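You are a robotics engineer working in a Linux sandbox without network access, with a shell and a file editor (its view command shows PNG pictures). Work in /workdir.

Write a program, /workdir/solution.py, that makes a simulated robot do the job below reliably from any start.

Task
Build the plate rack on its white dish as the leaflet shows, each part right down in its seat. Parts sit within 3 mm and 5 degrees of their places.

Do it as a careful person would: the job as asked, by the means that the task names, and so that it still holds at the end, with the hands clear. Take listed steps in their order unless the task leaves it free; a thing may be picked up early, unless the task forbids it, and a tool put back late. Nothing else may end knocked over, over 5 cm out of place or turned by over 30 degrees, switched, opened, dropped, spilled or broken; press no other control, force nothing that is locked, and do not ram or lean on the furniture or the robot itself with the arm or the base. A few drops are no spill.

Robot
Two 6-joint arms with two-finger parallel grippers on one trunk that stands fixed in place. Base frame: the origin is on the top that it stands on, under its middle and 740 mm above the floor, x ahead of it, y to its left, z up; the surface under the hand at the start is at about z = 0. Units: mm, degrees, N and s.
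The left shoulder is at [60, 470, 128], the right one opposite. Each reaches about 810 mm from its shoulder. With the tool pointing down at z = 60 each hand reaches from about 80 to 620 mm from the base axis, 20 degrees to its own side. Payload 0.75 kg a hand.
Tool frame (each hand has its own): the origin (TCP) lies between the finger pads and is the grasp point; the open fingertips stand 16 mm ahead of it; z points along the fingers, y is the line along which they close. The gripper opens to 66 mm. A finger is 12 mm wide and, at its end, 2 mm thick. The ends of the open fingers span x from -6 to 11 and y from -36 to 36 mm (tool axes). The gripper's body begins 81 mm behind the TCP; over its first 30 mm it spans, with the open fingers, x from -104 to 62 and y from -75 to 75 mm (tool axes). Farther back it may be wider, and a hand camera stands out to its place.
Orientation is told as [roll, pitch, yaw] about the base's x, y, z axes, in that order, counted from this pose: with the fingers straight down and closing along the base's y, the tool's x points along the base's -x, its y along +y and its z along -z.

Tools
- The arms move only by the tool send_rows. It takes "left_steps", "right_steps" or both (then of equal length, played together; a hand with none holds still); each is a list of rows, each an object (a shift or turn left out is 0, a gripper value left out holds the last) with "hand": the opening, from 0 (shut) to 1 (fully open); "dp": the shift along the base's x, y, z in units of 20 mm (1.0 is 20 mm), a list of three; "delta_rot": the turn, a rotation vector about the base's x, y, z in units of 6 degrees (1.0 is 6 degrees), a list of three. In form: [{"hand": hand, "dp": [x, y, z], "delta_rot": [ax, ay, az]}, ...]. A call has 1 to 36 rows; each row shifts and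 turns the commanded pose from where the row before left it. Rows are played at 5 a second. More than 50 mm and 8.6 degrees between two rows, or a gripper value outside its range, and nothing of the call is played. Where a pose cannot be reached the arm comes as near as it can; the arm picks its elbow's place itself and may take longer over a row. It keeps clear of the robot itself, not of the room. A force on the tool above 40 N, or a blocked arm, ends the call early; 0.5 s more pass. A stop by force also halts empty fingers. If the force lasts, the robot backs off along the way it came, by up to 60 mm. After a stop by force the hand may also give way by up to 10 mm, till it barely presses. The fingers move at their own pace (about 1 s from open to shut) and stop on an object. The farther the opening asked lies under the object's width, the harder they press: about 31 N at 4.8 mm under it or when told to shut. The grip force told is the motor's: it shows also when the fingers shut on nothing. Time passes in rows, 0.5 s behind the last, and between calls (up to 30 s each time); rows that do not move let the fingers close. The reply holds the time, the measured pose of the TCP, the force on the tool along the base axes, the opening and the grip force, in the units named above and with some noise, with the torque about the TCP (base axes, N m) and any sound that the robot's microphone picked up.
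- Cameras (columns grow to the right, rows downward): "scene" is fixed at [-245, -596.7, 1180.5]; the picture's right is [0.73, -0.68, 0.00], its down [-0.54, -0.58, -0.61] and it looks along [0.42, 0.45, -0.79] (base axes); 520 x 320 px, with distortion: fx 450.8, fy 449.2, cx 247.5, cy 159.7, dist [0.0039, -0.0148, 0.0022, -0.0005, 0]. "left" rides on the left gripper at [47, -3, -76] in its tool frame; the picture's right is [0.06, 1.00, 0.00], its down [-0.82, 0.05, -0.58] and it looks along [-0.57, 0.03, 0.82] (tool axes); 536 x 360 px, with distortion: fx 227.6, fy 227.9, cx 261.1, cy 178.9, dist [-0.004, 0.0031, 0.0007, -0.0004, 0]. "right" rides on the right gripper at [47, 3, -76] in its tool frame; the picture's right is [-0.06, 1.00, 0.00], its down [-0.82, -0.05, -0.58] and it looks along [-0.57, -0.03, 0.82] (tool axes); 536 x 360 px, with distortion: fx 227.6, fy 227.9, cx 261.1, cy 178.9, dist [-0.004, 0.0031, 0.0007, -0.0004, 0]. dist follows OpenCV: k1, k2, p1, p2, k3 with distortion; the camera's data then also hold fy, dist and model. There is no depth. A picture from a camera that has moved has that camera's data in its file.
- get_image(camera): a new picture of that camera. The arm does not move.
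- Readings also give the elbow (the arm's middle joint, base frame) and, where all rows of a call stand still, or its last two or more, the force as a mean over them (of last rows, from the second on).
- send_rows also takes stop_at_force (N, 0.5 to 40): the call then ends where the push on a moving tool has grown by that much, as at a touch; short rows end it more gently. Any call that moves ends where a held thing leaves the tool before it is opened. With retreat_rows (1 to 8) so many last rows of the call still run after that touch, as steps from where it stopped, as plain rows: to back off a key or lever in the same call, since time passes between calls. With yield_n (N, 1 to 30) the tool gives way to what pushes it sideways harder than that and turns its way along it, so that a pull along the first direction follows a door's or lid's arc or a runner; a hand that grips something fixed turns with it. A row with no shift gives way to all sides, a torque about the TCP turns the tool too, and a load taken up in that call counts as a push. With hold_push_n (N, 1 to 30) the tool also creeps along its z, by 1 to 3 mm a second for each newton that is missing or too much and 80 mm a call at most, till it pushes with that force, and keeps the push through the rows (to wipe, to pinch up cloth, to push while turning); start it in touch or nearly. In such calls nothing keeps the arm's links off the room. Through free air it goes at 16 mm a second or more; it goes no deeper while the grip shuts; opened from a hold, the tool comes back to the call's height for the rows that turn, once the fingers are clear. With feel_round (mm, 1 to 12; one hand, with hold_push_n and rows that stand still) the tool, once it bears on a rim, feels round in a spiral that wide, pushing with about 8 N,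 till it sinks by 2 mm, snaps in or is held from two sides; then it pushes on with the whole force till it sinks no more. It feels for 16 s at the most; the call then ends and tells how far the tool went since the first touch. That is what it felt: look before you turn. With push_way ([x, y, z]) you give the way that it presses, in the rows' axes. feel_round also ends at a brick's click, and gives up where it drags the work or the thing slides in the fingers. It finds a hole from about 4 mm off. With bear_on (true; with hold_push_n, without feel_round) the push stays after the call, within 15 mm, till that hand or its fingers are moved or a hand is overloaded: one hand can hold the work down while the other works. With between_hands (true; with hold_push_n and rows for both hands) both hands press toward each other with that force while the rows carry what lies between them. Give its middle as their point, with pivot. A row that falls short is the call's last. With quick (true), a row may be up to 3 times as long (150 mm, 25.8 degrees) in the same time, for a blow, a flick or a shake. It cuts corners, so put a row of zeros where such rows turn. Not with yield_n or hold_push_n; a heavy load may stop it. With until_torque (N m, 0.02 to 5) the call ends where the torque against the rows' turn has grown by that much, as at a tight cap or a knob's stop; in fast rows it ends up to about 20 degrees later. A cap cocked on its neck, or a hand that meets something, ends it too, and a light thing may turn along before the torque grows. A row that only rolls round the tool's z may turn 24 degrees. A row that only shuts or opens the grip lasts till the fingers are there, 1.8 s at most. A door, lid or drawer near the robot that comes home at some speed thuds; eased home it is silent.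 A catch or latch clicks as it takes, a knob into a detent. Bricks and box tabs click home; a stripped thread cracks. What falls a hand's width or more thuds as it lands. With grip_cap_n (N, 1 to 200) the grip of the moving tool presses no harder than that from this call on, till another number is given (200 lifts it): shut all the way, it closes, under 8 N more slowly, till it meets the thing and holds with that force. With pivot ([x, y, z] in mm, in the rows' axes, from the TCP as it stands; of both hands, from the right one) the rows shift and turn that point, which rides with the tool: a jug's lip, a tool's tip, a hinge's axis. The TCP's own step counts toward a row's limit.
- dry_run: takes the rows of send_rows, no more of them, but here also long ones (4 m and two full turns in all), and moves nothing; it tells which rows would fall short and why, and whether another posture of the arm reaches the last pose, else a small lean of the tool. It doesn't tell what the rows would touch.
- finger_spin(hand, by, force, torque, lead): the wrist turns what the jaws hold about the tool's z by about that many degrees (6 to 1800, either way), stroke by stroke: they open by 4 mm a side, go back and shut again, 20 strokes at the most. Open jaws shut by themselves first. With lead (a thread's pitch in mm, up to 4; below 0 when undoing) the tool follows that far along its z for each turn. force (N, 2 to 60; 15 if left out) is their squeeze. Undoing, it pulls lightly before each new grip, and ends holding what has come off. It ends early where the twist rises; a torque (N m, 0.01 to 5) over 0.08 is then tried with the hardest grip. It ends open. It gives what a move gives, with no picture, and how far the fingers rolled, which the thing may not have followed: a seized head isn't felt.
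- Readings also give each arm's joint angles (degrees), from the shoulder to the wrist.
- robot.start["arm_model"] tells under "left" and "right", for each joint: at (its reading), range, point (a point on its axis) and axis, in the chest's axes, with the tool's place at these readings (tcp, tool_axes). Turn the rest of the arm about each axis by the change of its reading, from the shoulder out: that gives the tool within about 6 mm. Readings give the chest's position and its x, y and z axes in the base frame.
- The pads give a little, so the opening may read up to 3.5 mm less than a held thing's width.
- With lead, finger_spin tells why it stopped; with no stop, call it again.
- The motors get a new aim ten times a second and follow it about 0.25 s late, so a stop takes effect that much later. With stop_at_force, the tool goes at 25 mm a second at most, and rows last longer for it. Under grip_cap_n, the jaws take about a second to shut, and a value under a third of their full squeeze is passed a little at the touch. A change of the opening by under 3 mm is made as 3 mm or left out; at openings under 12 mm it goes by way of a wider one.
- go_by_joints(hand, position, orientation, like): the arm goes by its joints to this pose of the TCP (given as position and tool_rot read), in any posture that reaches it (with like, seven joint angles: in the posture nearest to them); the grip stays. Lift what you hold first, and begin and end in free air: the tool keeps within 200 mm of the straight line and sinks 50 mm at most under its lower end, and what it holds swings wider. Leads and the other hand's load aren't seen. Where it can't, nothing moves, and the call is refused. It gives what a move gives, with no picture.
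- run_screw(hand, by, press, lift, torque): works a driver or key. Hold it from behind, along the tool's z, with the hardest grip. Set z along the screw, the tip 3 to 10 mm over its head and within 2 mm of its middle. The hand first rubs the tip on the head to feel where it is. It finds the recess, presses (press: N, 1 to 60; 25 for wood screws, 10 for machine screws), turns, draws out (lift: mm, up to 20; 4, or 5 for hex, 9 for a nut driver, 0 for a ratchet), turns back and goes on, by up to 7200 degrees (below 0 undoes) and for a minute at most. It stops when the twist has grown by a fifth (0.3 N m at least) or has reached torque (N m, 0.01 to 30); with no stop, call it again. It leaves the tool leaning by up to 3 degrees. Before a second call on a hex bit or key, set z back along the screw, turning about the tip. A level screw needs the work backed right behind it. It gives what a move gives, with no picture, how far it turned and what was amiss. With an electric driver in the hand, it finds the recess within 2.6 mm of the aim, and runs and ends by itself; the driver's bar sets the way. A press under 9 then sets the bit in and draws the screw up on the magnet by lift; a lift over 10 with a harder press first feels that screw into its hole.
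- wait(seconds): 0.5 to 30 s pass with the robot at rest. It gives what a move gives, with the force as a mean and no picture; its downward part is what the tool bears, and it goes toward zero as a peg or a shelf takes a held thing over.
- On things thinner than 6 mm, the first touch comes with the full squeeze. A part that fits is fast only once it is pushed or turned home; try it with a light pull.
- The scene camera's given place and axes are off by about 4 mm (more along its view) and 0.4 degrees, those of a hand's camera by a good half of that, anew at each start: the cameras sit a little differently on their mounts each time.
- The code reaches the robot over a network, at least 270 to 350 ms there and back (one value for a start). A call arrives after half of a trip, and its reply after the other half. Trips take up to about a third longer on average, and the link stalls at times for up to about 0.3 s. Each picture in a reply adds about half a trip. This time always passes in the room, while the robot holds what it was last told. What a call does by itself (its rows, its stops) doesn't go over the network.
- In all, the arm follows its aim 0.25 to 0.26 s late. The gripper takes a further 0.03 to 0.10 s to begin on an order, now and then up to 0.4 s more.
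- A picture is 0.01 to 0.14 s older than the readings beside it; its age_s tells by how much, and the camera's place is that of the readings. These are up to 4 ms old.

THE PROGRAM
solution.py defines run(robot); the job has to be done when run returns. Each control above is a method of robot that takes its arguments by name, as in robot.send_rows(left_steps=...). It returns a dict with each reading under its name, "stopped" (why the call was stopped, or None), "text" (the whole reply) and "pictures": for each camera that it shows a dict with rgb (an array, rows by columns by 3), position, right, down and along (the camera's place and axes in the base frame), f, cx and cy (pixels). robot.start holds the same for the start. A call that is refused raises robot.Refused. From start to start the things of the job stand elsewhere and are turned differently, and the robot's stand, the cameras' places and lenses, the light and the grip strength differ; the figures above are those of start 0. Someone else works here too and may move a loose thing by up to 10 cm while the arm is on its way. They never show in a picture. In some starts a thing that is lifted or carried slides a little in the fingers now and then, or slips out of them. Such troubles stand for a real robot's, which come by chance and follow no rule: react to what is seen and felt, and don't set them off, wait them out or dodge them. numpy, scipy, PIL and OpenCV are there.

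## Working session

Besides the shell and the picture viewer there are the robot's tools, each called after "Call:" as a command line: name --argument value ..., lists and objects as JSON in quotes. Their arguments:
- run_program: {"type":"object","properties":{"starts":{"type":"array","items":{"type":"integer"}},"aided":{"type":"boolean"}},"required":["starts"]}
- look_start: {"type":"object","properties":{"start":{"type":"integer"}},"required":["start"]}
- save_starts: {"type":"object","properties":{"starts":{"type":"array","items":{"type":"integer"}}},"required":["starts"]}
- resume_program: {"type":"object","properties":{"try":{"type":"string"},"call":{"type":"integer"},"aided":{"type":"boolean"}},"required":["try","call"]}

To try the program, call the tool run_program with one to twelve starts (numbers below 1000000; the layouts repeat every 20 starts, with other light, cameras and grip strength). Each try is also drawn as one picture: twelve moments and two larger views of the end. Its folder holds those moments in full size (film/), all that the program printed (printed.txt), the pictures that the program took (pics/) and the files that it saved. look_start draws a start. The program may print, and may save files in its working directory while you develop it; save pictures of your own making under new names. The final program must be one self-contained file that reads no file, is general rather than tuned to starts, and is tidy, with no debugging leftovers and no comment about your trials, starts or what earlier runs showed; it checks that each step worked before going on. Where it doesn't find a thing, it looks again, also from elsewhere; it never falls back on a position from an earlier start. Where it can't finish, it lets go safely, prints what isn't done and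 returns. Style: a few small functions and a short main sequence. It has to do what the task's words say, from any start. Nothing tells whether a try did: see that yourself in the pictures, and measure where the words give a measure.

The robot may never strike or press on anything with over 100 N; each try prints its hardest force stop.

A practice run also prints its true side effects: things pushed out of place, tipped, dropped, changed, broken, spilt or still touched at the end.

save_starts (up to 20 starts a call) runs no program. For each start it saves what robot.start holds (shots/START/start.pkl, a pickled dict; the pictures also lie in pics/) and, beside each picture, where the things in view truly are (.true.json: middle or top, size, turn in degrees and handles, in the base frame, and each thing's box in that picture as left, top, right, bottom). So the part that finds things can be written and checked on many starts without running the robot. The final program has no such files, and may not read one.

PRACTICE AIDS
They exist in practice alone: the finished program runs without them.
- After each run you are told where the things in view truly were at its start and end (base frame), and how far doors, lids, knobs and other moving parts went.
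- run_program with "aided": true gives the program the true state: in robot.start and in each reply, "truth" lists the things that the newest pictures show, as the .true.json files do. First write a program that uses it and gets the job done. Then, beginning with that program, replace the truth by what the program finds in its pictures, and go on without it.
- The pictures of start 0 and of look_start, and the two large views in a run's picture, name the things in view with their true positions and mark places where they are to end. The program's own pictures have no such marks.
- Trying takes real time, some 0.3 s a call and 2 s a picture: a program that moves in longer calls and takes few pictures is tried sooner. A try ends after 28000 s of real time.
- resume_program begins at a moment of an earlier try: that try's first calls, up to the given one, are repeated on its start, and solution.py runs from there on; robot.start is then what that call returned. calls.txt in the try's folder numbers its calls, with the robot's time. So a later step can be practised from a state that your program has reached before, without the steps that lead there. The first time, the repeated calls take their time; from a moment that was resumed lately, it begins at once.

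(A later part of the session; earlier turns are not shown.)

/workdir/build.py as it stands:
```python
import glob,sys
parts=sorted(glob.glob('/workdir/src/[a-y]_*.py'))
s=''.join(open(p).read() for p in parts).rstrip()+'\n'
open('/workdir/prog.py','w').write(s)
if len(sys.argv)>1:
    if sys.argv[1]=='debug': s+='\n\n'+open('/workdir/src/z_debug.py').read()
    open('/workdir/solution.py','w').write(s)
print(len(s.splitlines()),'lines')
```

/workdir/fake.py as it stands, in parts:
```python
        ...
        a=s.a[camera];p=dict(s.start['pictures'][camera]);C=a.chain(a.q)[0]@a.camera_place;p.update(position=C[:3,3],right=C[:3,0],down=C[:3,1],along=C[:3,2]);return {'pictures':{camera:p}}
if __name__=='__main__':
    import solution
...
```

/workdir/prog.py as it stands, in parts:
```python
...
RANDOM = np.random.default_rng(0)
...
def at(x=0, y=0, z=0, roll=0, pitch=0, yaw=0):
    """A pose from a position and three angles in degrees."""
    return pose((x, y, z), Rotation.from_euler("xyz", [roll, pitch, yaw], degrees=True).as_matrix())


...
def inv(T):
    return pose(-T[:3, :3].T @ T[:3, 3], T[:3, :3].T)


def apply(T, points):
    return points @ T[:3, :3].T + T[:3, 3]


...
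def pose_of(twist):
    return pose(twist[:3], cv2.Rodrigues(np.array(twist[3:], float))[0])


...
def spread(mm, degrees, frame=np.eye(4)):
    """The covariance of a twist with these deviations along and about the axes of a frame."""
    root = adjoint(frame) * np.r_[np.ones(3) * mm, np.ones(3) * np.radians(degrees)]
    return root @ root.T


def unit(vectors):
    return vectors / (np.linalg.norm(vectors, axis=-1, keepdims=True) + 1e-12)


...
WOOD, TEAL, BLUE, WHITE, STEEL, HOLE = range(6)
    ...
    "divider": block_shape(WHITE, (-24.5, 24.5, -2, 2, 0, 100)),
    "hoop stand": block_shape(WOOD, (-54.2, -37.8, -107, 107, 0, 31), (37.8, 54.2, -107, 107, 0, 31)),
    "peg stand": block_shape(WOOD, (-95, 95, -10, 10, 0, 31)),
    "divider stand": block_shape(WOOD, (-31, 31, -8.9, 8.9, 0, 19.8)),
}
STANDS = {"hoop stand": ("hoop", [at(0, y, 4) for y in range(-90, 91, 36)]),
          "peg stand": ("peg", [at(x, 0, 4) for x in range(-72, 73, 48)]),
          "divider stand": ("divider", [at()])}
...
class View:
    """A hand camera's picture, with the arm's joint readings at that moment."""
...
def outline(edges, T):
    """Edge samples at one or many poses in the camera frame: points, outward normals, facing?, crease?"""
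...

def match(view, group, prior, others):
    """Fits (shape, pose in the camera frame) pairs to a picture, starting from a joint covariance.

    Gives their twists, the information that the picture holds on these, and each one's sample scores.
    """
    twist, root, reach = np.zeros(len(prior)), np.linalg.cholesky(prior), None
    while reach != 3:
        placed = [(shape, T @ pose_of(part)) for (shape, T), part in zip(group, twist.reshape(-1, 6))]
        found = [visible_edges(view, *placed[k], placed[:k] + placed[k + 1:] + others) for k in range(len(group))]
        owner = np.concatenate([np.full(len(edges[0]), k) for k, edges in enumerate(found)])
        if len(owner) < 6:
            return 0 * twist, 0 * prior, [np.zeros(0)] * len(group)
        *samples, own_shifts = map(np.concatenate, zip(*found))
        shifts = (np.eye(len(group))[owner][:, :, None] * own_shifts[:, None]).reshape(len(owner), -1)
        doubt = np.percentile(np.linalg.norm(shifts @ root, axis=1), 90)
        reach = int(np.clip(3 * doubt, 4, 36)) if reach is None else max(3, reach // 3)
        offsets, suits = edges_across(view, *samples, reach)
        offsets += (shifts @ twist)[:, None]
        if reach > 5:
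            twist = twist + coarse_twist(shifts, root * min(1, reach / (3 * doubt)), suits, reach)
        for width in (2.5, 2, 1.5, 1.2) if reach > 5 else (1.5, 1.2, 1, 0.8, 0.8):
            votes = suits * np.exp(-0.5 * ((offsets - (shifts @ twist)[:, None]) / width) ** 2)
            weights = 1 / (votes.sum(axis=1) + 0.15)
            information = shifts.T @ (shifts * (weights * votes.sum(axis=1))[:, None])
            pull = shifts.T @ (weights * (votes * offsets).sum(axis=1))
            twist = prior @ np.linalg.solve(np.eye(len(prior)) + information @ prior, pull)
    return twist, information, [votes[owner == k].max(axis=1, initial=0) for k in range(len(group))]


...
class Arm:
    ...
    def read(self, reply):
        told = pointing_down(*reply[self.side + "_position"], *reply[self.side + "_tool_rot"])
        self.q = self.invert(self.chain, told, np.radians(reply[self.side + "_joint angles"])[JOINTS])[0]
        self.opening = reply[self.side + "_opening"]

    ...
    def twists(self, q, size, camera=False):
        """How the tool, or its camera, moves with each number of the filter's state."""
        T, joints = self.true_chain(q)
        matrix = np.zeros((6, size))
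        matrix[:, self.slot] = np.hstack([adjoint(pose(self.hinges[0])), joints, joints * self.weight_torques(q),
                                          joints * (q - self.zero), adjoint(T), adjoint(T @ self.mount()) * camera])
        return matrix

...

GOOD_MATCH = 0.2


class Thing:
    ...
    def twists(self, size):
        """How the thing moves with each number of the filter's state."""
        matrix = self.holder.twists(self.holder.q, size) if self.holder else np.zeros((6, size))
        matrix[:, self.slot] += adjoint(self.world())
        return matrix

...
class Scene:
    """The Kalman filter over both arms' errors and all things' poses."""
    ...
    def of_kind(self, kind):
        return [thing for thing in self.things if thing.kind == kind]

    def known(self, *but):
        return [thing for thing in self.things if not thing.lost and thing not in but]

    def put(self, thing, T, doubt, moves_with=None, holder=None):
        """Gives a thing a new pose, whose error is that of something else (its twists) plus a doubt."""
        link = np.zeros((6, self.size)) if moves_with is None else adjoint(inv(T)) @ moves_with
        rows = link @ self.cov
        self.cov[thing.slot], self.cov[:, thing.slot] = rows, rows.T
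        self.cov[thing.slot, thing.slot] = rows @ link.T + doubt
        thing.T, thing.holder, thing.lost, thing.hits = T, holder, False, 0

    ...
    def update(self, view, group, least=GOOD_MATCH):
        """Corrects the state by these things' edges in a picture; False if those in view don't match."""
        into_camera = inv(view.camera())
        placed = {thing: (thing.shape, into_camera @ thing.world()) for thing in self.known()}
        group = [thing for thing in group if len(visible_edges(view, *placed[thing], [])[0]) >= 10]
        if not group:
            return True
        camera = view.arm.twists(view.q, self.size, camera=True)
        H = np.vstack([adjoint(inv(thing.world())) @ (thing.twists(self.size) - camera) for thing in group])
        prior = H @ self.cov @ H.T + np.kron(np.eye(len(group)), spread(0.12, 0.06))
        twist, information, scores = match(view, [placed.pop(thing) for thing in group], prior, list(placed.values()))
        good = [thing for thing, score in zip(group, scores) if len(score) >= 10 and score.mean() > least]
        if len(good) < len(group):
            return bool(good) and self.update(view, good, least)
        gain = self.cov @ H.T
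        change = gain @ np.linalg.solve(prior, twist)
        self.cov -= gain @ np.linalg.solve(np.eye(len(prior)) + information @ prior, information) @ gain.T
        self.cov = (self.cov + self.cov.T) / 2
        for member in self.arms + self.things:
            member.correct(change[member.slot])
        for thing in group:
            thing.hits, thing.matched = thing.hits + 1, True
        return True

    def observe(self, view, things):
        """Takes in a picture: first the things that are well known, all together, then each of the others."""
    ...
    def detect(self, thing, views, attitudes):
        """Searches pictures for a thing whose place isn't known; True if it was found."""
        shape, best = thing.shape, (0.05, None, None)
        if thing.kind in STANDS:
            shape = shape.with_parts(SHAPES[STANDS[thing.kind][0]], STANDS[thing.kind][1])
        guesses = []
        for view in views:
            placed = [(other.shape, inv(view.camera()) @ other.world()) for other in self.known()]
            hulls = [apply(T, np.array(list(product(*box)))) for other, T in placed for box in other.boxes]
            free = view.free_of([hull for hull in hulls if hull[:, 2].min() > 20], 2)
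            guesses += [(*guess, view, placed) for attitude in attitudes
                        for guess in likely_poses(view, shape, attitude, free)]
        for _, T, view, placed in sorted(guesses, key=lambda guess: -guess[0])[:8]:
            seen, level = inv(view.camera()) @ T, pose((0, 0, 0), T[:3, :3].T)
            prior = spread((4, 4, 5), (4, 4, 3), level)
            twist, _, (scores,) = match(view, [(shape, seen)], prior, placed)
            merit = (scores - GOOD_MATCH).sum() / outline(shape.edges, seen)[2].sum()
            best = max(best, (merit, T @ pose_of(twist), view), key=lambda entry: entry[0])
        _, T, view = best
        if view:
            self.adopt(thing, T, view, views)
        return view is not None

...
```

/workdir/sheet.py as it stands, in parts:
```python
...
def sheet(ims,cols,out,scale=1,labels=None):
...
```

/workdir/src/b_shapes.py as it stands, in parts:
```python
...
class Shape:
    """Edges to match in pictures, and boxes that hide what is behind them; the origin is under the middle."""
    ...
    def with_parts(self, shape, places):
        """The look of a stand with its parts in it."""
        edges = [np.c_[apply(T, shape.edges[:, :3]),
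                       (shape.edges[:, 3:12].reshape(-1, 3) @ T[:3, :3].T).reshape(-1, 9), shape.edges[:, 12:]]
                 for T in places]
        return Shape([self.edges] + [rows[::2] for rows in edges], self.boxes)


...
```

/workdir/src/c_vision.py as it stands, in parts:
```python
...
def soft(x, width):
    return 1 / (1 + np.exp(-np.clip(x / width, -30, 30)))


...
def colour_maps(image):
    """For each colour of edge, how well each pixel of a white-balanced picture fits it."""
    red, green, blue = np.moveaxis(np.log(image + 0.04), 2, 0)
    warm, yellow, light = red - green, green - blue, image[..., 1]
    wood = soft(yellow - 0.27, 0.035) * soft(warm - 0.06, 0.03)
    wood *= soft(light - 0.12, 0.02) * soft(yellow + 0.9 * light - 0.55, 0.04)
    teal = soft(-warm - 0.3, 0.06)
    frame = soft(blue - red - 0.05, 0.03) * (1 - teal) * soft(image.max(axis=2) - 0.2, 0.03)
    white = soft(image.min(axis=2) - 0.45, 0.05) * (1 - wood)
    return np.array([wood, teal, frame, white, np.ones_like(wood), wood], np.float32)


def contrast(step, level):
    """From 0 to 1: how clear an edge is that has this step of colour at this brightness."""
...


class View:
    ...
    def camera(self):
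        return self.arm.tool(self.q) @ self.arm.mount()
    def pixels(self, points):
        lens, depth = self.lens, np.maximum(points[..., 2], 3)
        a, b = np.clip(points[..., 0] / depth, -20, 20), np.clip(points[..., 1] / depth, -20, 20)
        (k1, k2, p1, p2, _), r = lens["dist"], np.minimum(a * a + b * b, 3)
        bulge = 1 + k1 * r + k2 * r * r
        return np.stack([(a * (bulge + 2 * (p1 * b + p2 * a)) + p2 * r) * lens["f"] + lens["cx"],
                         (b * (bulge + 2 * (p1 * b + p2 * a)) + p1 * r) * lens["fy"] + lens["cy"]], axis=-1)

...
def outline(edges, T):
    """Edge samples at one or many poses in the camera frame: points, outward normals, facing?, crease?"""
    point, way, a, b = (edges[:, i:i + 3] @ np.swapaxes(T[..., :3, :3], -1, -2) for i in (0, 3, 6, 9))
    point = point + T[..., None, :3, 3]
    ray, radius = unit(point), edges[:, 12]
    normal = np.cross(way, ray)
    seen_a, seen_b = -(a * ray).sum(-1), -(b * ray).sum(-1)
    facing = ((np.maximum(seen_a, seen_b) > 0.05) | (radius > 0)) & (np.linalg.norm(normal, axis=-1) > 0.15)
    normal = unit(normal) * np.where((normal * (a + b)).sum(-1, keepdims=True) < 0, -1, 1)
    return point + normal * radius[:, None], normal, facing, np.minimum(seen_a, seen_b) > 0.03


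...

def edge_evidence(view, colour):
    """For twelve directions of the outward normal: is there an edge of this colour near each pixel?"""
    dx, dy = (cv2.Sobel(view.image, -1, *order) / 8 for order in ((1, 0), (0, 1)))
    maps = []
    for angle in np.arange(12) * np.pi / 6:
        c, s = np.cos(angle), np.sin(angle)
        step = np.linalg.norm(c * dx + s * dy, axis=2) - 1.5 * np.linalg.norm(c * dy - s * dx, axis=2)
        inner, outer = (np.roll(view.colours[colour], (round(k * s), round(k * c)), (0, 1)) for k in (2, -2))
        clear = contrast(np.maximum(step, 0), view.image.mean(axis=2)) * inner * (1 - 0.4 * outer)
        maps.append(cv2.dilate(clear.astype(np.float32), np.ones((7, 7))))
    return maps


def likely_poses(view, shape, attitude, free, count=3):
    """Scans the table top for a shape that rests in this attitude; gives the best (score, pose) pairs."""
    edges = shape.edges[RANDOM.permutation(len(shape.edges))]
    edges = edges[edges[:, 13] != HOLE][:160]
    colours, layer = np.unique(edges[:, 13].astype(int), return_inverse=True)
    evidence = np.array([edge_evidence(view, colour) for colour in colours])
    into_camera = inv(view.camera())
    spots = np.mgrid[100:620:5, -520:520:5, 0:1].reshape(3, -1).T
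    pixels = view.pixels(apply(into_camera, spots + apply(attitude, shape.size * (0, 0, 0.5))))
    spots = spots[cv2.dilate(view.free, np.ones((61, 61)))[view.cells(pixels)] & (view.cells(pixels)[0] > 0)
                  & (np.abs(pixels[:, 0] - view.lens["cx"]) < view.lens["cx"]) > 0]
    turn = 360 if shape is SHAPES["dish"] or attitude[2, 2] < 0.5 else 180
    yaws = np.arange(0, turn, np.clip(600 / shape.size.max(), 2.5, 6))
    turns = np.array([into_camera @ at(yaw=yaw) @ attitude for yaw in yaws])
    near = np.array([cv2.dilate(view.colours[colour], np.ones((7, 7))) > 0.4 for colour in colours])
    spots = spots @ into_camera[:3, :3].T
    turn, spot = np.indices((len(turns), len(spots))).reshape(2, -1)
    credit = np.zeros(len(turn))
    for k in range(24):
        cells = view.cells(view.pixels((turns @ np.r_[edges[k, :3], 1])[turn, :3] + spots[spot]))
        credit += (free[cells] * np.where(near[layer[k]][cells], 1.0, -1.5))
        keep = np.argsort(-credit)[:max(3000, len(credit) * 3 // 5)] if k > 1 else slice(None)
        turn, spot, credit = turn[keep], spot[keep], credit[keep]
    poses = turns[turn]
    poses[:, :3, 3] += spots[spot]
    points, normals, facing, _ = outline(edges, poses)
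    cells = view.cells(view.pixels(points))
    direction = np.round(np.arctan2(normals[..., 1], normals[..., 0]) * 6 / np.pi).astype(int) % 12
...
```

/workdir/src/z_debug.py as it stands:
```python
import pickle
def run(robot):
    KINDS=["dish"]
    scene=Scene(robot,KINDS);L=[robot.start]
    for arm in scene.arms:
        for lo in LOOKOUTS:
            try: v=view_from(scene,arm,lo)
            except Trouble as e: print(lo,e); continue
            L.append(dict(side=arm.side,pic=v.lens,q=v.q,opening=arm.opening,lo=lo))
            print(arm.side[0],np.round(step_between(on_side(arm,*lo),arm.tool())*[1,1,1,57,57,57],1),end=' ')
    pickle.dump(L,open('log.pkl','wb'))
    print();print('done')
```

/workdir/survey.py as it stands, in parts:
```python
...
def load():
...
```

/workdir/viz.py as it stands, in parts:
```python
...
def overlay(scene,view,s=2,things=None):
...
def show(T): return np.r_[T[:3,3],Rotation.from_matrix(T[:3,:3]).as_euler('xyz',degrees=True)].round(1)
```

```bash
cd /workdir && python - <<'E'
import re
p='src/c_vision.py';s=open(p).read()
s=s.replace('''def match(view, group, prior, others):''','''def grade(scores, shifts):
    """How well samples match: their mean, but less if those that fix the length- or crosswise place don't."""
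    if len(scores) < 10:
        return 0.0
    share = unit(shifts[:, :3])[:, :2] ** 2
    return min(scores.mean(), 1.5 * ((scores @ share + 0.8) / (share.sum(axis=0) + 2)).min())


def match(view, group, prior, others):''')
s=s.replace("and each one's sample scores.","and each one's grade and sample count.")
s=s.replace("return 0 * twist, 0 * prior, [np.zeros(0)] * len(group)","return 0 * twist, 0 * prior, np.zeros(len(group)), np.zeros(len(group))")
s=s.replace("    return twist, information, [votes[owner == k].max(axis=1, initial=0) for k in range(len(group))]",
"""    grades = [grade(votes.max(axis=1)[owner == k], own_shifts[owner == k]) for k in range(len(group))]
    return twist, information, np.array(grades), np.bincount(owner, minlength=len(group))""")
open(p,'w').write(s)
p='src/e_scene.py';s=open(p).read()
s=s.replace("""        twist, information, scores = match(view, [placed.pop(thing) for thing in group], prior, list(placed.values()))
        good = [thing for thing, score in zip(group, scores) if len(score) >= 10 and score.mean() > least]
""","""        twist, information, grades, _ = match(view, [placed.pop(thing) for thing in group], prior, [*placed.values()])
        good = [thing for thing, value in zip(group, grades) if value > least]
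""")
s=s.replace("""            twist, _, (scores,) = match(view, [(shape, seen)], prior, placed)
            merit = (scores - GOOD_MATCH).sum() / outline(shape.edges, seen)[2].sum()
""","""            twist, _, (value,), (count,) = match(view, [(shape, seen)], prior, placed)
            merit = (value - GOOD_MATCH) * count / outline(shape.edges, seen)[2].sum()
            DBG.append((_, merit, value, count, T @ pose_of(twist), views.index(view)))
""").replace("for _, T, view, placed in sorted","for s0, T, view, placed in sorted").replace("DBG.append((_,","DBG.append((s0,").replace("GOOD_MATCH = 0.2","GOOD_MATCH = 0.2\nDBG = []")
open(p,'w').write(s)
E
cat > t_det.py <<'E'
from viz import *
import prog
import pickle,sys,time,types
def setup(s):
    L=pickle.load(open(f'runs/008_start{s}/log.pkl','rb'))
    robot=types.SimpleNamespace(start=L[0])
    KINDS=["dish","hoop stand","peg stand","cup","rail","rail","bar","bar","divider stand"]+["hoop"]*6+["peg"]*4+["divider"]
    sc=Scene(robot,KINDS);A=dict(zip(('left','right'),sc.arms));views=[]
    for e in L[1:]:
        a=A[e['side']];a.q=e['q'];a.opening=e['opening'];views.append(View(e['pic'],a))
    return sc,views
if __name__=='__main__':
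  sc,views=setup(int(sys.argv[1]))
  sheet([v.lens['rgb'] for v in views[:9]]+[views[k].lens['rgb'] for k in(10,11,14)],4,'v/a.png',.75,list(range(9))+[10,11,14])
  for t in sc.things[:9]:
    DBG.clear();t0=time.time();ok=sc.detect(t,views,[at(z=16)]);print(t.kind,ok,ok and show(t.T),t.hits,round(time.time()-t0,1))
    for s0,m,v,c,T,i in DBG[:6]: print('    v%d %.2f merit %.2f q %.2f n%d'%(i,s0,m,v,c),show(T).round().astype(int))
    if ok and t.kind in STANDS:
        k,P=STANDS[t.kind]
        for p,T in zip(sc.of_kind(k),P): sc.put(p,t.T@T,spread(.7,2.5),t.twists(sc.size))
E
export OMP_NUM_THREADS=1; python build.py && python t_det.py 10
```

```text
857 lines
dish True [304.4  -0.   15.7   0.   -0.   -0.4] 18 46.4
    v0 0.29 merit 0.26 q 0.56 n511 [311  -2  10   0  -2  -2]
    v14 0.26 merit 0.12 q 0.39 n436 [305  15  24   1   0  -1]
    v9 0.26 merit 0.19 q 0.43 n578 [307  10  16   2   0  -1]
    v14 0.24 merit 0.12 q 0.39 n436 [305  15  24   1   0  -1]
    v17 0.23 merit 0.12 q 0.36 n526 [299  11  14   1   1   0]
    v14 0.23 merit 0.12 q 0.39 n436 [305  15  24   1   0  -1]
hoop stand True [288.8 318.4  16.    0.    0.   -0.1] 7 22.5
    v5 0.24 merit 0.07 q 0.28 n695 [290 317  19   0  -2 179]
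    v5 0.22 merit 0.07 q 0.27 n695 [290 317  20   0   2  -1]
    v6 0.22 merit 0.13 q 0.35 n568 [290 316  21   0   1  -1]
    v6 0.21 merit 0.13 q 0.34 n570 [290 316  21   0  -1 179]
    v17 0.19 merit 0.03 q 0.24 n626 [290 315   8  -4   1   0]
    v17 0.18 merit 0.02 q 0.22 n650 [ 290  276   11    4   -2 -180]
peg stand True [ 449.3 -313.9   16.1   -0.    -0.    89.3] 8 25.8
    v8 0.27 merit 0.23 q 0.47 n267 [ 453 -313   13    0    0   89]
    v15 0.27 merit 0.24 q 0.46 n282 [ 449 -312   20   -2    0   90]
    v11 0.24 merit 0.17 q 0.40 n151 [ 450 -314   21    0    0   90]
    v8 0.23 merit 0.23 q 0.47 n269 [ 454 -320    9    0    0   89]
    v10 0.23 merit 0.25 q 0.48 n274 [ 449 -313   21   -1    0   89]
    v13 0.22 merit 0.07 q 0.28 n227 [ 451 -313   21    0    0   90]
cup True [ 193.6 -256.1   16.5   -0.1   -0.2  148.7] 5 15.4
    v8 0.21 merit 0.14 q 0.48 n184 [ 194 -257   16   -1   -1  147]
    v8 0.19 merit 0.15 q 0.48 n185 [ 194 -255   16   -1   -1  148]
    v8 0.19 merit 0.13 q 0.47 n185 [ 194 -253   17   -1   -2  146]
    v9 0.13 merit 0.18 q 0.55 n182 [ 193 -258   17    0    0  149]
    v14 0.13 merit 0.13 q 0.41 n243 [ 193 -254   16    0    0  148]
    v3 0.07 merit -0.02 q 0.02 n45 [ 275 -180   16   -1    0   69]
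rail True [446.2  -2.   16.   -0.2   0.2  89.7] 16 18.7
    v4 0.45 merit 0.18 q 0.58 n141 [490  -2  18  -1   1  89]
    v4 0.44 merit 0.19 q 0.53 n143 [443  -5  17   1   1  89]
    v12 0.43 merit 0.05 q 0.27 n160 [494   2  21  -3   3  90]
    v3 0.43 merit 0.17 q 0.47 n181 [448  -2  16   1   0  89]
    v4 0.42 merit 0.04 q 0.28 n134 [443 -23  19   2   0  90]
    v12 0.41 merit 0.18 q 0.51 n193 [443  -3  17   6   0  90]
rail True [493.1  -2.9  16.7  -0.5  -0.1  89.6] 14 17.5
    v12 0.43 merit 0.24 q 0.58 n160 [494  -5  19  -1   1  90]
    v3 0.42 merit 0.23 q 0.55 n160 [494   0  15  -2  -1  89]
    v4 0.41 merit 0.19 q 0.59 n141 [488   3  17  -1   0  89]
    v4 0.40 merit 0.17 q 0.61 n121 [489 -33  18  -4  -2  89]
    v3 0.38 merit 0.15 q 0.47 n154 [496 -13  15  -5  -4  89]
    v12 0.38 merit 0.15 q 0.46 n154 [496   7  19  -5   4  89]
bar True [515.6 337.3  15.2   9.   -8.  126.5] 9 18.1
    v4 0.38 merit 0.15 q 0.37 n179 [512 345  27   7  -9 127]
    v17 0.34 merit 0.24 q 0.48 n159 [395 359  16   0   0  85]
    v4 0.33 merit -0.00 q 0.20 n179 [532 325  22   1  -4 127]
    v17 0.31 merit 0.17 q 0.46 n159 [397 374  10   0  -1  85]
    v17 0.30 merit 0.24 q 0.47 n158 [393 344  23   0   1  85]
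    v4 0.29 merit 0.05 q 0.25 n156 [498 369  25   0  -3 127]
bar True [393.5 361.5  17.7  -0.4  -0.3  85.2] 8 17.8
    v17 0.34 merit 0.24 q 0.48 n159 [394 367  15   0  -1  85]
    v17 0.32 merit 0.24 q 0.47 n159 [392 352  22   0   0  85]
    v17 0.31 merit 0.11 q 0.37 n158 [397 386  14  -2   0  85]
    v1 0.22 merit 0.24 q 0.50 n182 [392 361  17  -1   0  85]
    v2 0.19 merit 0.15 q 0.36 n225 [388 361  18   6   0  85]
    v6 0.18 merit 0.19 q 0.50 n149 [394 360  19  -2   0  85]
divider stand True [ 294.6 -366.9   16.    -0.    -0.    89.9] 4 15.1
    v10 0.28 merit 0.13 q 0.38 n53 [ 292 -367   18    4    0   90]
    v15 0.25 merit 0.11 q 0.32 n119 [ 296 -369   15    3    1   89]
    v8 0.18 merit 0.12 q 0.33 n87 [ 293 -361   17    5   -1   88]
    v14 0.15 merit 0.19 q 0.32 n114 [ 293 -366   15    4   -1   90]
    v8 0.12 merit 0.10 q 0.33 n87 [ 295 -344   23    4   -6   89]
    v3 0.11 merit 0.04 q 0.28 n51 [497 -62   7   1   2  89]
```

View /workdir/v/a.png

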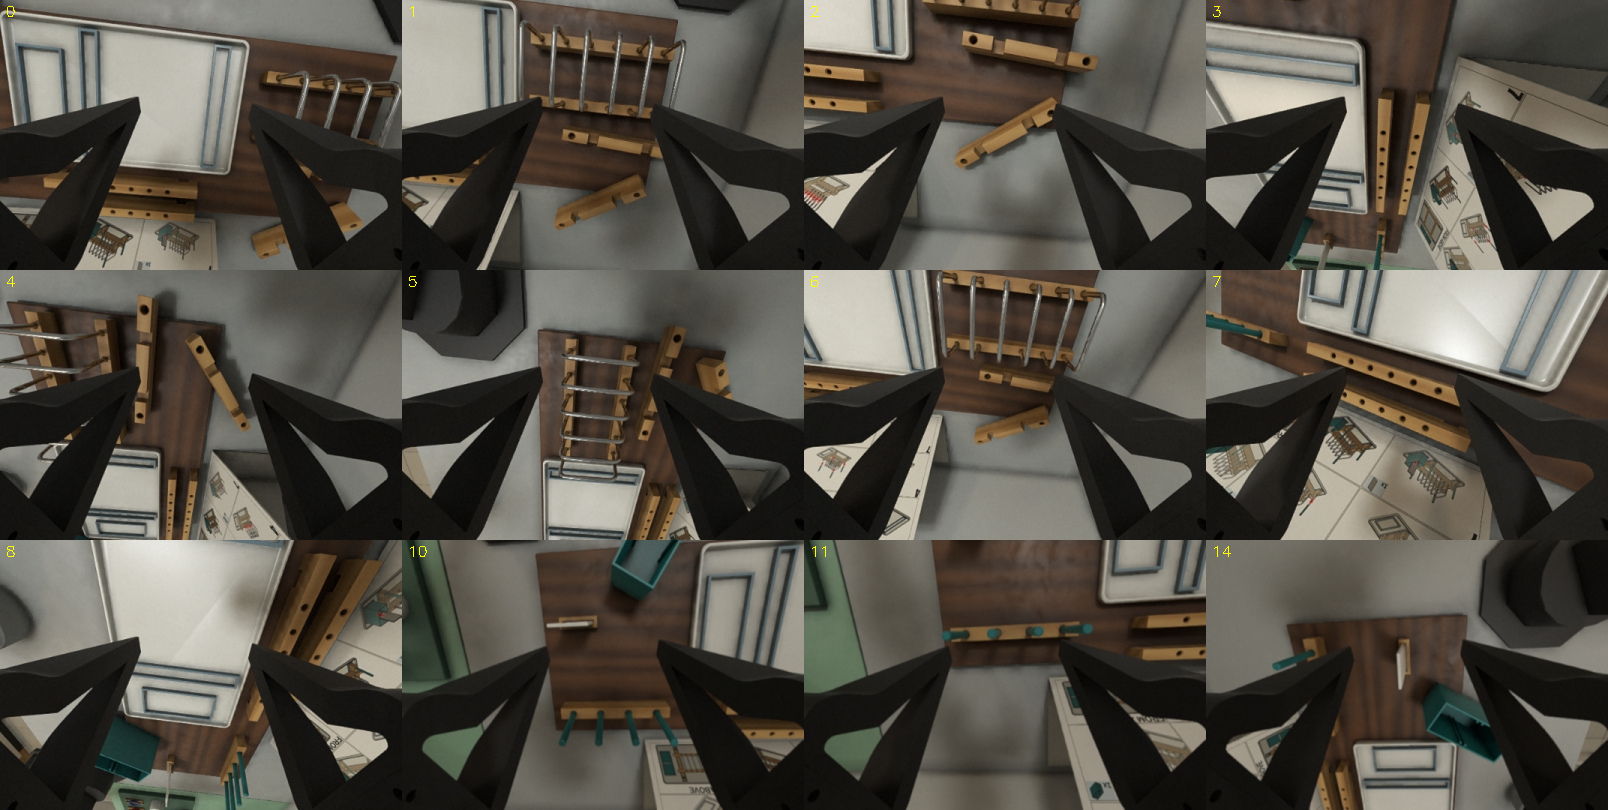

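```bash
cd /workdir && python - <<'E'
p='src/c_vision.py';s=open(p).read()
i=s.index('def edge_evidence')
s=s[:i]+'''def edge_evidence(view, colour):
    """For twelve directions of the outward normal: is there an edge of this colour near each pixel?"""
    dx, dy = (cv2.Sobel(view.image, -1, *order) / 8 for order in ((1, 0), (0, 1)))
    xx, xy, yy = ((a * b) @ np.ones(3, np.float32) for a, b in ((dx, dx), (dx, dy), (dy, dy)))
    clear, doubled = contrast(0.8 * np.sqrt(xx + yy), view.image[..., 1]), np.arctan2(2 * xy, xx - yy)
    maps = []
    for angle in np.arange(12, dtype=np.float32) * np.float32(np.pi / 6):
        inner, outer = (np.roll(view.colours[colour], (round(k * np.sin(angle)), round(k * np.cos(angle))), (0, 1))
                        for k in (2, -2))
        maps.append(cv2.dilate(clear * (np.cos(doubled - 2 * angle) > 0.7) * inner * (1 - 0.4 * outer), None,
                               iterations=3))
    return maps


def coloured_poses(view, edges, layers, attitude, free):
    """Of all places and turns on the table near the camera, those that put these samples on their colours."""
    into_camera, reach = inv(view.camera()), np.linalg.norm(edges[:, :2], axis=1).max()
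    spots = np.mgrid[100:620:5, -520:520:5, 0:1].reshape(3, -1).T @ into_camera[:3, :3].T
    middles = spots + apply(into_camera @ attitude, edges[:, :3].mean(axis=0))
    rows, columns = view.cells(view.pixels(middles))
    spots = spots[(np.linalg.norm(middles, axis=1) < 450) & (rows > 0) & (rows < 300)
                  & (columns > 0) & (columns < free.shape[1] - 1)].astype(np.float32)
    turns = np.array([into_camera @ at(yaw=yaw) @ attitude for yaw in np.arange(0, 360, np.clip(300 / reach, 3, 6))])
    worth = free * np.where([cv2.dilate(layer, None, iterations=3) > 0.4 for layer in view.colours], 2, -3)
    turn, spot = np.indices((len(turns), len(spots))).reshape(2, -1)
    credit = np.zeros(len(turn), np.int16)
    for point, layer in zip(edges[:30, :3], layers):
        offsets = (turns @ np.r_[point, 1])[:, :3].astype(np.float32)
        credit += worth[layer][view.cells(view.pixels(offsets[turn] + spots[spot]))]
        keep = credit >= min(np.percentile(credit, 55 if len(credit) > 3000 else 0), credit.max() - 4)
        turn, spot, credit = turn[keep], spot[keep], credit[keep]
    keep = np.argsort(-credit)[:2000]
    poses = turns[turn[keep]]
    poses[:, :3, 3] += spots[spot[keep]]
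    return poses


def likely_poses(view, shape, attitude, free, count=3):
    """Scans a picture for a shape that rests in this attitude; gives the best (score, pose) pairs."""
    edges = RANDOM.permutation(shape.edges[shape.edges[:, 13] != HOLE])[:160]
    colours, layer = np.unique(edges[:, 13].astype(int), return_inverse=True)
    telling = edges[np.argsort(edges[:, 13] == STEEL, kind="stable")]
    poses = coloured_poses(view, telling, telling[:, 13].astype(int), attitude, free)
    evidence = np.array([edge_evidence(view, colour) for colour in colours])
    points, normals, facing, _ = outline(edges, poses)
    cells = view.cells(view.pixels(points))
    direction = np.round(np.arctan2(normals[..., 1], normals[..., 0]) * 6 / np.pi).astype(int) % 12
    scores = (facing * free[cells] * (evidence[(layer, direction) + cells] - 0.25)).sum(axis=1) / facing.sum(axis=1)
    best, middles = [], points.mean(axis=1)
    for _ in range(count):
        k = scores.argmax()
        best.append((scores[k], view.camera() @ poses[k]))
        scores[np.linalg.norm(middles - middles[k], axis=1) < 15] = -1
    return best


'''
s=s.replace('''        lens, depth = self.lens, np.maximum(points[..., 2], 3)''','''        lens, depth = self.lens, np.maximum(points[..., 2], 3)''')
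open(p,'w').write(s)
E
sed -i 's/^    return sc,views/    return sc,[v for k,v in enumerate(views) if k%9 in (0,1,2,3,4,5)]/; s/^  sheet.*//; s/DBG\[:6\]/DBG[:int(sys.argv[2])]/' t_det.py
export OMP_NUM_THREADS=1; python build.py && python -m cProfile -s tottime t_det.py 0 0 | head -24
```

```text
863 lines
dish True [305.1   1.4  15.9   0.    0.    0.4] 11 4.7
hoop stand False False 0 4.9
peg stand True [ 453.2 -310.2   16.1    0.     0.   -89.9] 6 5.8
cup True [ 201.4 -339.9   19.    -0.5    0.   -49.9] 5 4.4
rail True [495.6   3.1  15.9  -0.3   0.1  90.4] 10 5.2
rail True [449.4   3.7  16.3   0.    0.1  90.4] 10 5.3
bar True [ 477.5  368.3   17.4    1.     0.1 -105. ] 5 5.3
bar True [339.9 297.6  -8.1   1.5  -1.9 -89.7] 3 5.6
divider stand True [ 299.7 -362.9   16.     0.    -0.    90.3] 3 4.8
         2602589 function calls (2525279 primitive calls) in 46.839 seconds

   Ordered by: internal time

   ncalls  tottime  percall  cumtime  percall filename:lineno(function)
      108   13.637    0.126   29.242    0.271 prog.py:421(coloured_poses)
     6839    8.477    0.001   10.133    0.001 prog.py:275(pixels)
    53097    4.335    0.000    4.335    0.000 {method 'reduce' of 'numpy.ufunc' objects}
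    19042    3.128    0.000    3.163    0.000 _methods.py:98(_clip)
      657    1.411    0.002    7.526    0.011 prog.py:296(outline)
      156    1.271    0.008    2.522    0.016 prog.py:407(edge_evidence)
     6839    1.219    0.000    1.229    0.000 shape_base.py:380(stack)
    31795    1.217    0.000    1.217    0.000 {method 'astype' of 'numpy.ndarray' objects}
     3618    1.149    0.000    1.149    0.000 {method 'partition' of 'numpy.ndarray' objects}
     3285    1.064    0.000    1.072    0.000 prog.py:298(<genexpr>)
```

```bash
cd /workdir && cat > t3.py <<'E'
from t_det import *
for s in (0,7,12):
  sc,views=setup(s)
  for t in sc.things[:2]:
    DBG.clear();ok=sc.detect(t,views,[at(z=16)]);print(t.kind,ok,ok and show(t.T),t.hits)
  for s0,m,v,c,T,i in DBG[:5]: print('    v%d %.2f merit %.2f q %.2f n%d'%(i,s0,m,v,c),show(T).round().astype(int))
  if s==0:
    t=sc.things[1];sc.put(t,sc.things[0].T@at(-14.8,314.5),spread(.5,.2));t.hits=2
    for p,T in zip(sc.of_kind('hoop'),STANDS[t.kind][1]): sc.put(p,t.T@T,spread(.7,2.5),t.twists(sc.size))
    ims=[]
    for k in (1,5):
        sc.observe(views[k],sc.known());m,o=overlay(sc,views[k],3);print({t.kind+str(t.slot.start):(n,round(q,2)) for t,(n,q) in o.items()});ims.append(m[:800,300:1250])
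    sheet(ims,2,'v/a.png',.9)
E
export OMP_NUM_THREADS=1; python t3.py
```

```text
dish True [305.1   1.4  15.9   0.    0.    0.4] 11
hoop stand False False 0
    v5 0.22 merit 0.04 q 0.25 n695 [ 288  317   14   -1    0 -180]
    v1 0.18 merit 0.03 q 0.24 n618 [ 288  315   18    0    0 -179]
    v5 0.15 merit 0.01 q 0.21 n692 [288 348  16  -2   1   0]
    v5 0.14 merit 0.01 q 0.21 n714 [ 289  281   13   -2    0 -180]
    v1 0.13 merit 0.01 q 0.21 n585 [287 352  17   0   0   1]
{'dish72': (122, np.float64(0.62)), 'hoop stand78': (219, np.float64(0.24)), 'hoop126': (57, np.float64(0.31)), 'hoop132': (58, np.float64(0.32)), 'hoop138': (64, np.float64(0.26)), 'hoop144': (73, np.float64(0.25)), 'hoop150': (37, np.float64(0.38)), 'hoop156': (53, np.float64(0.37))}
{'dish72': (262, np.float64(0.42)), 'hoop stand78': (242, np.float64(0.28)), 'hoop126': (87, np.float64(0.39)), 'hoop132': (74, np.float64(0.23)), 'hoop138': (71, np.float64(0.25)), 'hoop144': (69, np.float64(0.11)), 'hoop150': (68, np.float64(0.16)), 'hoop156': (77, np.float64(0.21))}
dish True [299.1  -6.1  14.3   0.    0.    0.1] 12
hoop stand True [287.1 309.1  15.9  -0.    0.  179.8] 7
    v5 0.24 merit 0.08 q 0.29 n689 [285 308  15   0  -1 180]
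    v5 0.23 merit 0.08 q 0.29 n691 [285 308  15   0   0   0]
    v1 0.17 merit 0.02 q 0.22 n531 [ 286  310   17    0   -1 -180]
    v5 0.16 merit 0.04 q 0.25 n714 [285 272  15   0  -1 180]
    v1 0.15 merit 0.01 q 0.21 n524 [286 271  17  -1   0   0]
dish True [303.9   2.3  16.   -0.   -0.    0.2] 12
hoop stand False False 0
    v5 0.14 merit 0.00 q 0.20 n693 [ 287  315   15    0   -1 -180]
    v5 0.14 merit -0.00 q 0.20 n691 [286 315  15   0   1   0]
    v1 0.13 merit -0.01 q 0.19 n599 [286 317  16  -1   0   1]
    v10 0.11 merit -0.01 q 0.19 n637 [ 450 -120   14    2   -1 -178]
    v1 0.11 merit -0.04 q 0.15 n608 [286 280  17  -2  -1   1]
```

View /workdir/v/a.png

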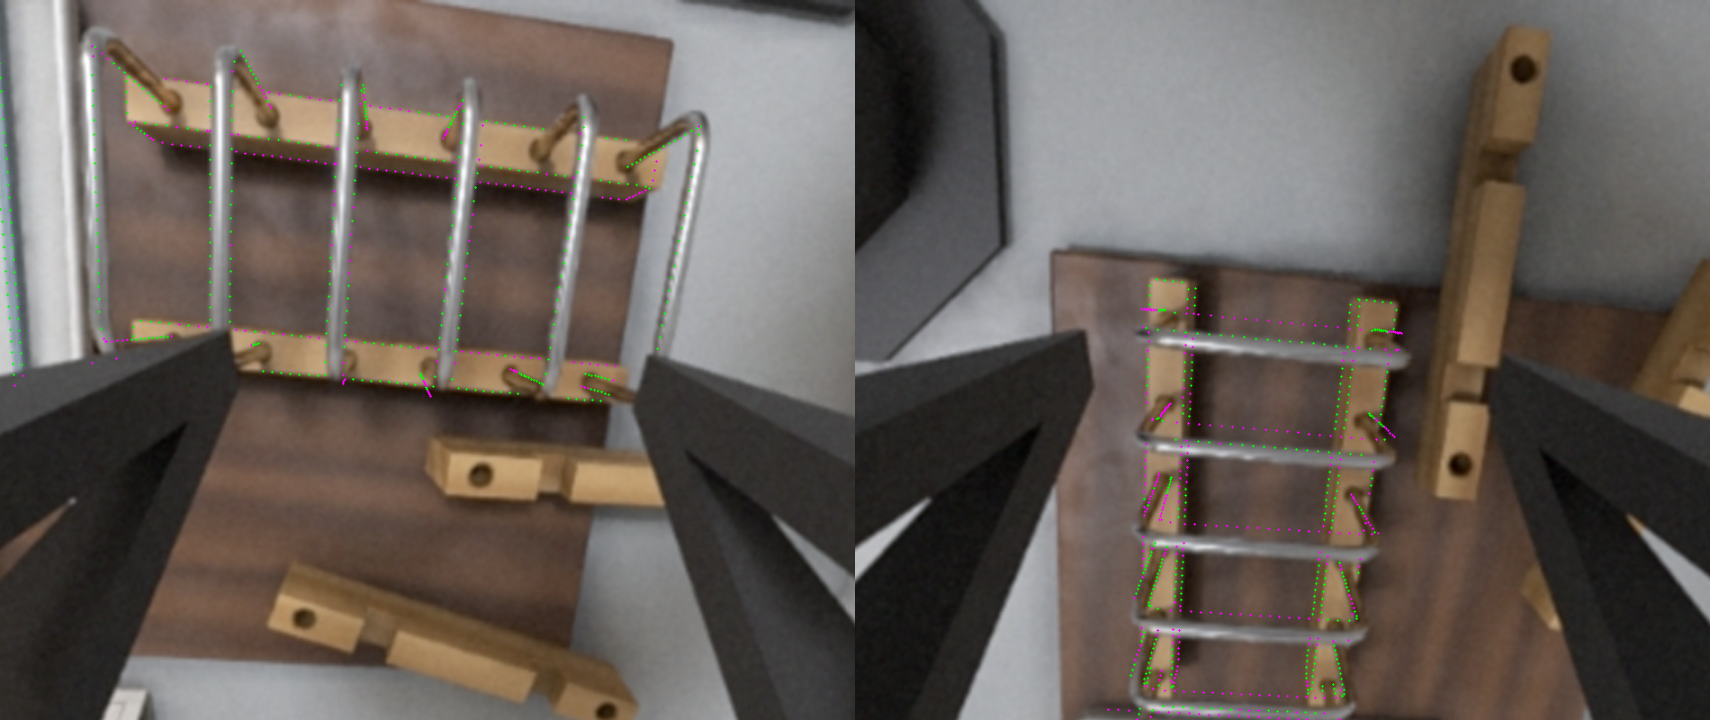

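```bash
cd /workdir && python - <<'E'
p='src/c_vision.py';s=open(p).read()
s=s.replace('''    return np.array([wood, teal, frame, white, np.ones_like(wood), wood], np.float32)''','''    steel = 0.55 + 0.45 * soft(0.14 - abs(red - blue), 0.03) * soft(light - 0.25, 0.04)
    return np.array([wood, teal, frame, white, steel, wood], np.float32)''')
s=s.replace('''    facing = ((np.maximum(seen_a, seen_b) > 0.05) | (radius > 0)) & (np.linalg.norm(normal, axis=-1) > 0.15)
''','''    apart = 400 * np.linalg.norm(normal, axis=-1) / np.linalg.norm(point, axis=-1)
    facing = ((np.maximum(seen_a, seen_b) > 0.05) | (radius > 0)) & (apart > 0.2 + np.arange(len(edges)) * 0.618 % 0.8)
''')
open(p,'w').write(s)
p='src/b_shapes.py';s=open(p).read()
s=s.replace("return Shape([self.edges] + [rows[::2] for rows in edges], self.boxes)","""boxes = [shape.boxes + T[:3, 3:] for T in places]
        return Shape([self.edges] + edges, np.vstack([self.boxes] + boxes))""")
s=s.replace("""        edges = [np.c_[apply(T, shape.edges[:, :3]),
                       (shape.edges[:, 3:12].reshape(-1, 3) @ T[:3, :3].T).reshape(-1, 9), shape.edges[:, 12:]]
                 for T in places]
""","""        edges = [shape.edges[::2] + np.r_[T[:3, 3], np.zeros(11)] for T in places]
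""")
open(p,'w').write(s)
E
cat > t4.py <<'E'
from t_det import *
for s in map(int,sys.argv[1:]):
  sc,views=setup(s);print('start',s)
  for t in sc.things[:9]:
    DBG.clear();ok=sc.detect(t,views,[at(z=16)]);D=sorted(DBG,key=lambda d:-d[1]);b=D[0]
    o=[d for d in D if np.linalg.norm(d[4][:2,3]-b[4][:2,3])>20][:1]
    print(' ',t.kind,ok and show(t.T).round().astype(int),t.hits,'merit %.2f q %.2f'%(b[1],b[2]),*['| next %.2f'%d[1]+str(show(d[4])[:2].round()) for d in o])
    if ok and t.kind in STANDS:
        k,P=STANDS[t.kind]
        for p,T in zip(sc.of_kind(k),P): sc.put(p,t.T@T,spread(.7,2.5),t.twists(sc.size))
E
export OMP_NUM_THREADS=1; python build.py; (python t4.py 0 7 12 > v/o1.txt &  python t4.py 10 14 19 > v/o2.txt; wait); cat v/o1.txt v/o2.txt
```

```text
864 lines
start 0
  dish [305   3  16   0   0   0] 12 merit 0.24 q 0.49 | next 0.16[290.   0.]
  hoop stand [288 318  16   0   0   0] 6 merit 0.07 q 0.30 | next 0.04[288. 279.]
  peg stand [ 454 -310   16    0    0  -90] 6 merit 0.33 q 0.59 | next 0.21[ 453. -263.]
  cup [ 202 -340   20   -1    0  -50] 4 merit 0.17 q 0.56 | next 0.04[ 190. -322.]
  rail [496   3  16   0   0 -90] 10 merit 0.26 q 0.60 | next 0.20[449.   4.]
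  rail [450   3  16   0   0  90] 10 merit 0.20 q 0.53 | next 0.17[449. -72.]
  bar [479 368  18  -1   0  75] 5 merit 0.29 q 0.50 | next 0.02[490. 404.]
  bar [ 479  368   18    1    0 -105] 5 merit 0.25 q 0.57 | next 0.21[380. 435.]
  divider stand [ 299 -363   16    0    0  -90] 4 merit 0.21 q 0.37 | next 0.10[ 455. -355.]
start 7
  dish [299  -6  14   0   0   0] 12 merit 0.24 q 0.55 | next 0.16[298.  22.]
  hoop stand [287 309  16   0   0   0] 7 merit 0.09 q 0.33 | next 0.06[285. 273.]
  peg stand [ 446 -320   16    0    0   90] 5 merit 0.23 q 0.49 | next 0.15[ 446. -273.]
  cup [ 368 -327   17    0    0  -87] 5 merit 0.23 q 0.46 | next 0.02[ 402. -295.]
  rail [492  -7  15  -1   0  90] 10 merit 0.26 q 0.62 | next 0.09[442.  98.]
  rail [447  -7  14  -1   0 -90] 10 merit 0.17 q 0.50 | next 0.10[444.  95.]
  bar [423 310  17   0   0  90] 6 merit 0.40 q 0.60 | next 0.29[460. 243.]
  bar [459 242  17   0   0  90] 7 merit 0.29 q 0.50 | next 0.03[459. 223.]
  divider stand [ 294 -372   16    0    0   90] 4 merit 0.17 q 0.35 | next 0.02[575.  -6.]
start 12
  dish [304   2  16   0   0   0] 12 merit 0.23 q 0.47 | next 0.15[308.  75.]
  hoop stand False 0 merit 0.02 q 0.23 | next -0.00[286. 279.]
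  peg stand [ 452 -311   16    0    0  -90] 6 merit 0.31 q 0.57 | next 0.20[ 451. -263.]
  cup [ 196 -286   18    0    0 -177] 3 merit 0.17 q 0.48 | next 0.06[ 234. -326.]
  rail [ 495 -102   16    0    0   93] 8 merit 0.24 q 0.53 | next 0.18[447.   0.]
  rail [447   3  17   0   0 -90] 10 merit 0.19 q 0.53 | next 0.13[446. 107.]
  bar [503 386  17  -1   0  65] 5 merit 0.24 q 0.60 | next 0.23[417. 320.]
  bar [420 317  17   0   0 -90] 6 merit 0.23 q 0.43 | next 0.00[415. 297.]
  divider stand [ 296 -366   16    0    0   90] 3 merit 0.21 q 0.42 | next 0.07[448. -93.]
start 10
  dish [304  -3  16   0   0   0] 12 merit 0.26 q 0.56 | next 0.17[312.  23.]
  hoop stand [291 315  16   0   0   0] 4 merit 0.08 q 0.31 | next 0.05[291. 276.]
  peg stand [ 448 -317   16    0    0  -91] 6 merit 0.26 q 0.52 | next 0.18[ 448. -269.]
  cup [ 193 -258   17    0    0  148] 3 merit 0.18 q 0.56 | next 0.05[ 205. -316.]
  rail [495  -6  16   1   0 -91] 10 merit 0.24 q 0.59 | next 0.20[444.  -5.]
  rail [448  -5  16   0   0 -90] 10 merit 0.23 q 0.53 | next 0.05[445.  39.]
  bar [518 334  16  -9   8 -54] 6 merit 0.31 q 0.53 | next 0.27[396. 357.]
  bar [396 358  18   0   0  85] 5 merit 0.27 q 0.54 | next 0.00[388. 378.]
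  divider stand [ 294 -369   16    0    0  -91] 4 merit 0.17 q 0.35 | next 0.00[ 451. -364.]
start 14
  dish [305   2  16   0   0   0] 12 merit 0.23 q 0.48 | next 0.15[308.  69.]
  hoop stand False 0 merit 0.04 q 0.25 | next 0.00[287. 277.]
  peg stand [ 453 -310   16    0    0  -90] 4 merit 0.30 q 0.55 | next 0.19[ 453. -262.]
  cup [ 202 -333   18    0   -1 -144] 5 merit 0.14 q 0.51 | next 0.04[ 199. -286.]
  rail [496   2  16  -1   0  90] 10 merit 0.22 q 0.55 | next 0.20[448.   7.]
  rail [449   2  16   0   0  90] 10 merit 0.17 q 0.48 | next 0.09[447.  74.]
  bar [438 315  16   0   0 -90] 6 merit 0.33 q 0.53 | next 0.02[434. 296.]
  bar [338 342   6   4   3 -89] 1 merit 0.08 q 0.31 | next 0.02[338. 290.]
  divider stand [ 299 -365   16    0    0  -90] 3 merit 0.18 q 0.35 | next 0.08[ 454. -365.]
start 19
  dish [306   6  15   0   0   1] 12 merit 0.26 q 0.57 | next 0.14[286. -28.]
  hoop stand [288 320  16   0   0   1] 8 merit 0.09 q 0.33 | next 0.08[286. 352.]
  peg stand [ 459 -307   16    0    0   90] 5 merit 0.24 q 0.49 | next 0.15[ 458. -259.]
  cup [ 219 -348   16    0    0   -5] 5 merit 0.12 q 0.43 | next 0.02[ 248. -313.]
  rail [457  72  16   0   0 -91] 10 merit 0.20 q 0.52 | next 0.15[500.  -5.]
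  rail [497   6  16   0   0  91] 10 merit 0.22 q 0.48 | next 0.10[475. 295.]
  bar [420 321  17   0   0  91] 6 merit 0.40 q 0.59 | next 0.38[476. 323.]
  bar [476 322  17   1   0 -89] 6 merit 0.38 q 0.59 | next 0.21[498.  30.]
  divider stand [455 -18  16   0   0 -91] 3 merit 0.06 q 0.40 | next 0.05[460.  71.]
```

```bash
cd /workdir && cat > t3.py <<'E'
from t_det import *
sc,views=setup(12)
for t in sc.things[:1]: sc.detect(t,views,[at(z=16)])
t=sc.things[1];sc.put(t,sc.things[0].T@at(-14.8,314.5),spread((3,3,.1),(.05,.05,.5)),sc.things[0].twists(sc.size))
for k in (0,1,5,2,3): sc.observe(views[k],sc.known())
print(show(inv(sc.things[0].T)@t.T))
for p,T in zip(sc.of_kind('hoop'),STANDS[t.kind][1]): sc.put(p,t.T@T,spread(.7,2.5),t.twists(sc.size))
ims=[]
for k in (1,5):
    sc.observe(views[k],sc.known());m,o=overlay(sc,views[k],3);print({t.kind+str(t.slot.start):(n,float(round(q,2))) for t,(n,q) in o.items()});ims.append(m[:800,300:1250])
for p in sc.of_kind('hoop'): print(show(inv(t.T)@p.T))
sheet(ims,2,'v/a.png',.9)
E
export OMP_NUM_THREADS=1; python t3.py
```

```text
[-16.2 316.1   0.    0.   -0.    0.5]
{'dish72': (122, 0.53), 'hoop stand78': (236, 0.03), 'hoop126': (27, 0.29), 'hoop132': (42, 0.31), 'hoop138': (49, 0.3), 'hoop144': (47, 0.32), 'hoop150': (45, 0.34), 'hoop156': (35, 0.28)}
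{'dish72': (176, 0.35), 'hoop stand78': (227, 0.2), 'hoop126': (74, 0.27), 'hoop132': (65, 0.26), 'hoop138': (70, 0.31), 'hoop144': (39, 0.28), 'hoop150': (28, 0.32), 'hoop156': (47, 0.34)}
[  0.4 -90.1   2.7   2.    0.4   1.4]
[  0.1 -54.3   4.3   0.8   0.6  -1.3]
[  0.  -18.4   4.2   0.6   1.   -1.3]
[-0.  17.6  4.3  0.5  1.  -1.1]
[ 0.2 53.7  4.1  0.4  0.7 -1.2]
[-1.1 89.6  5.  -0.3 -3.5 -0.8]
```

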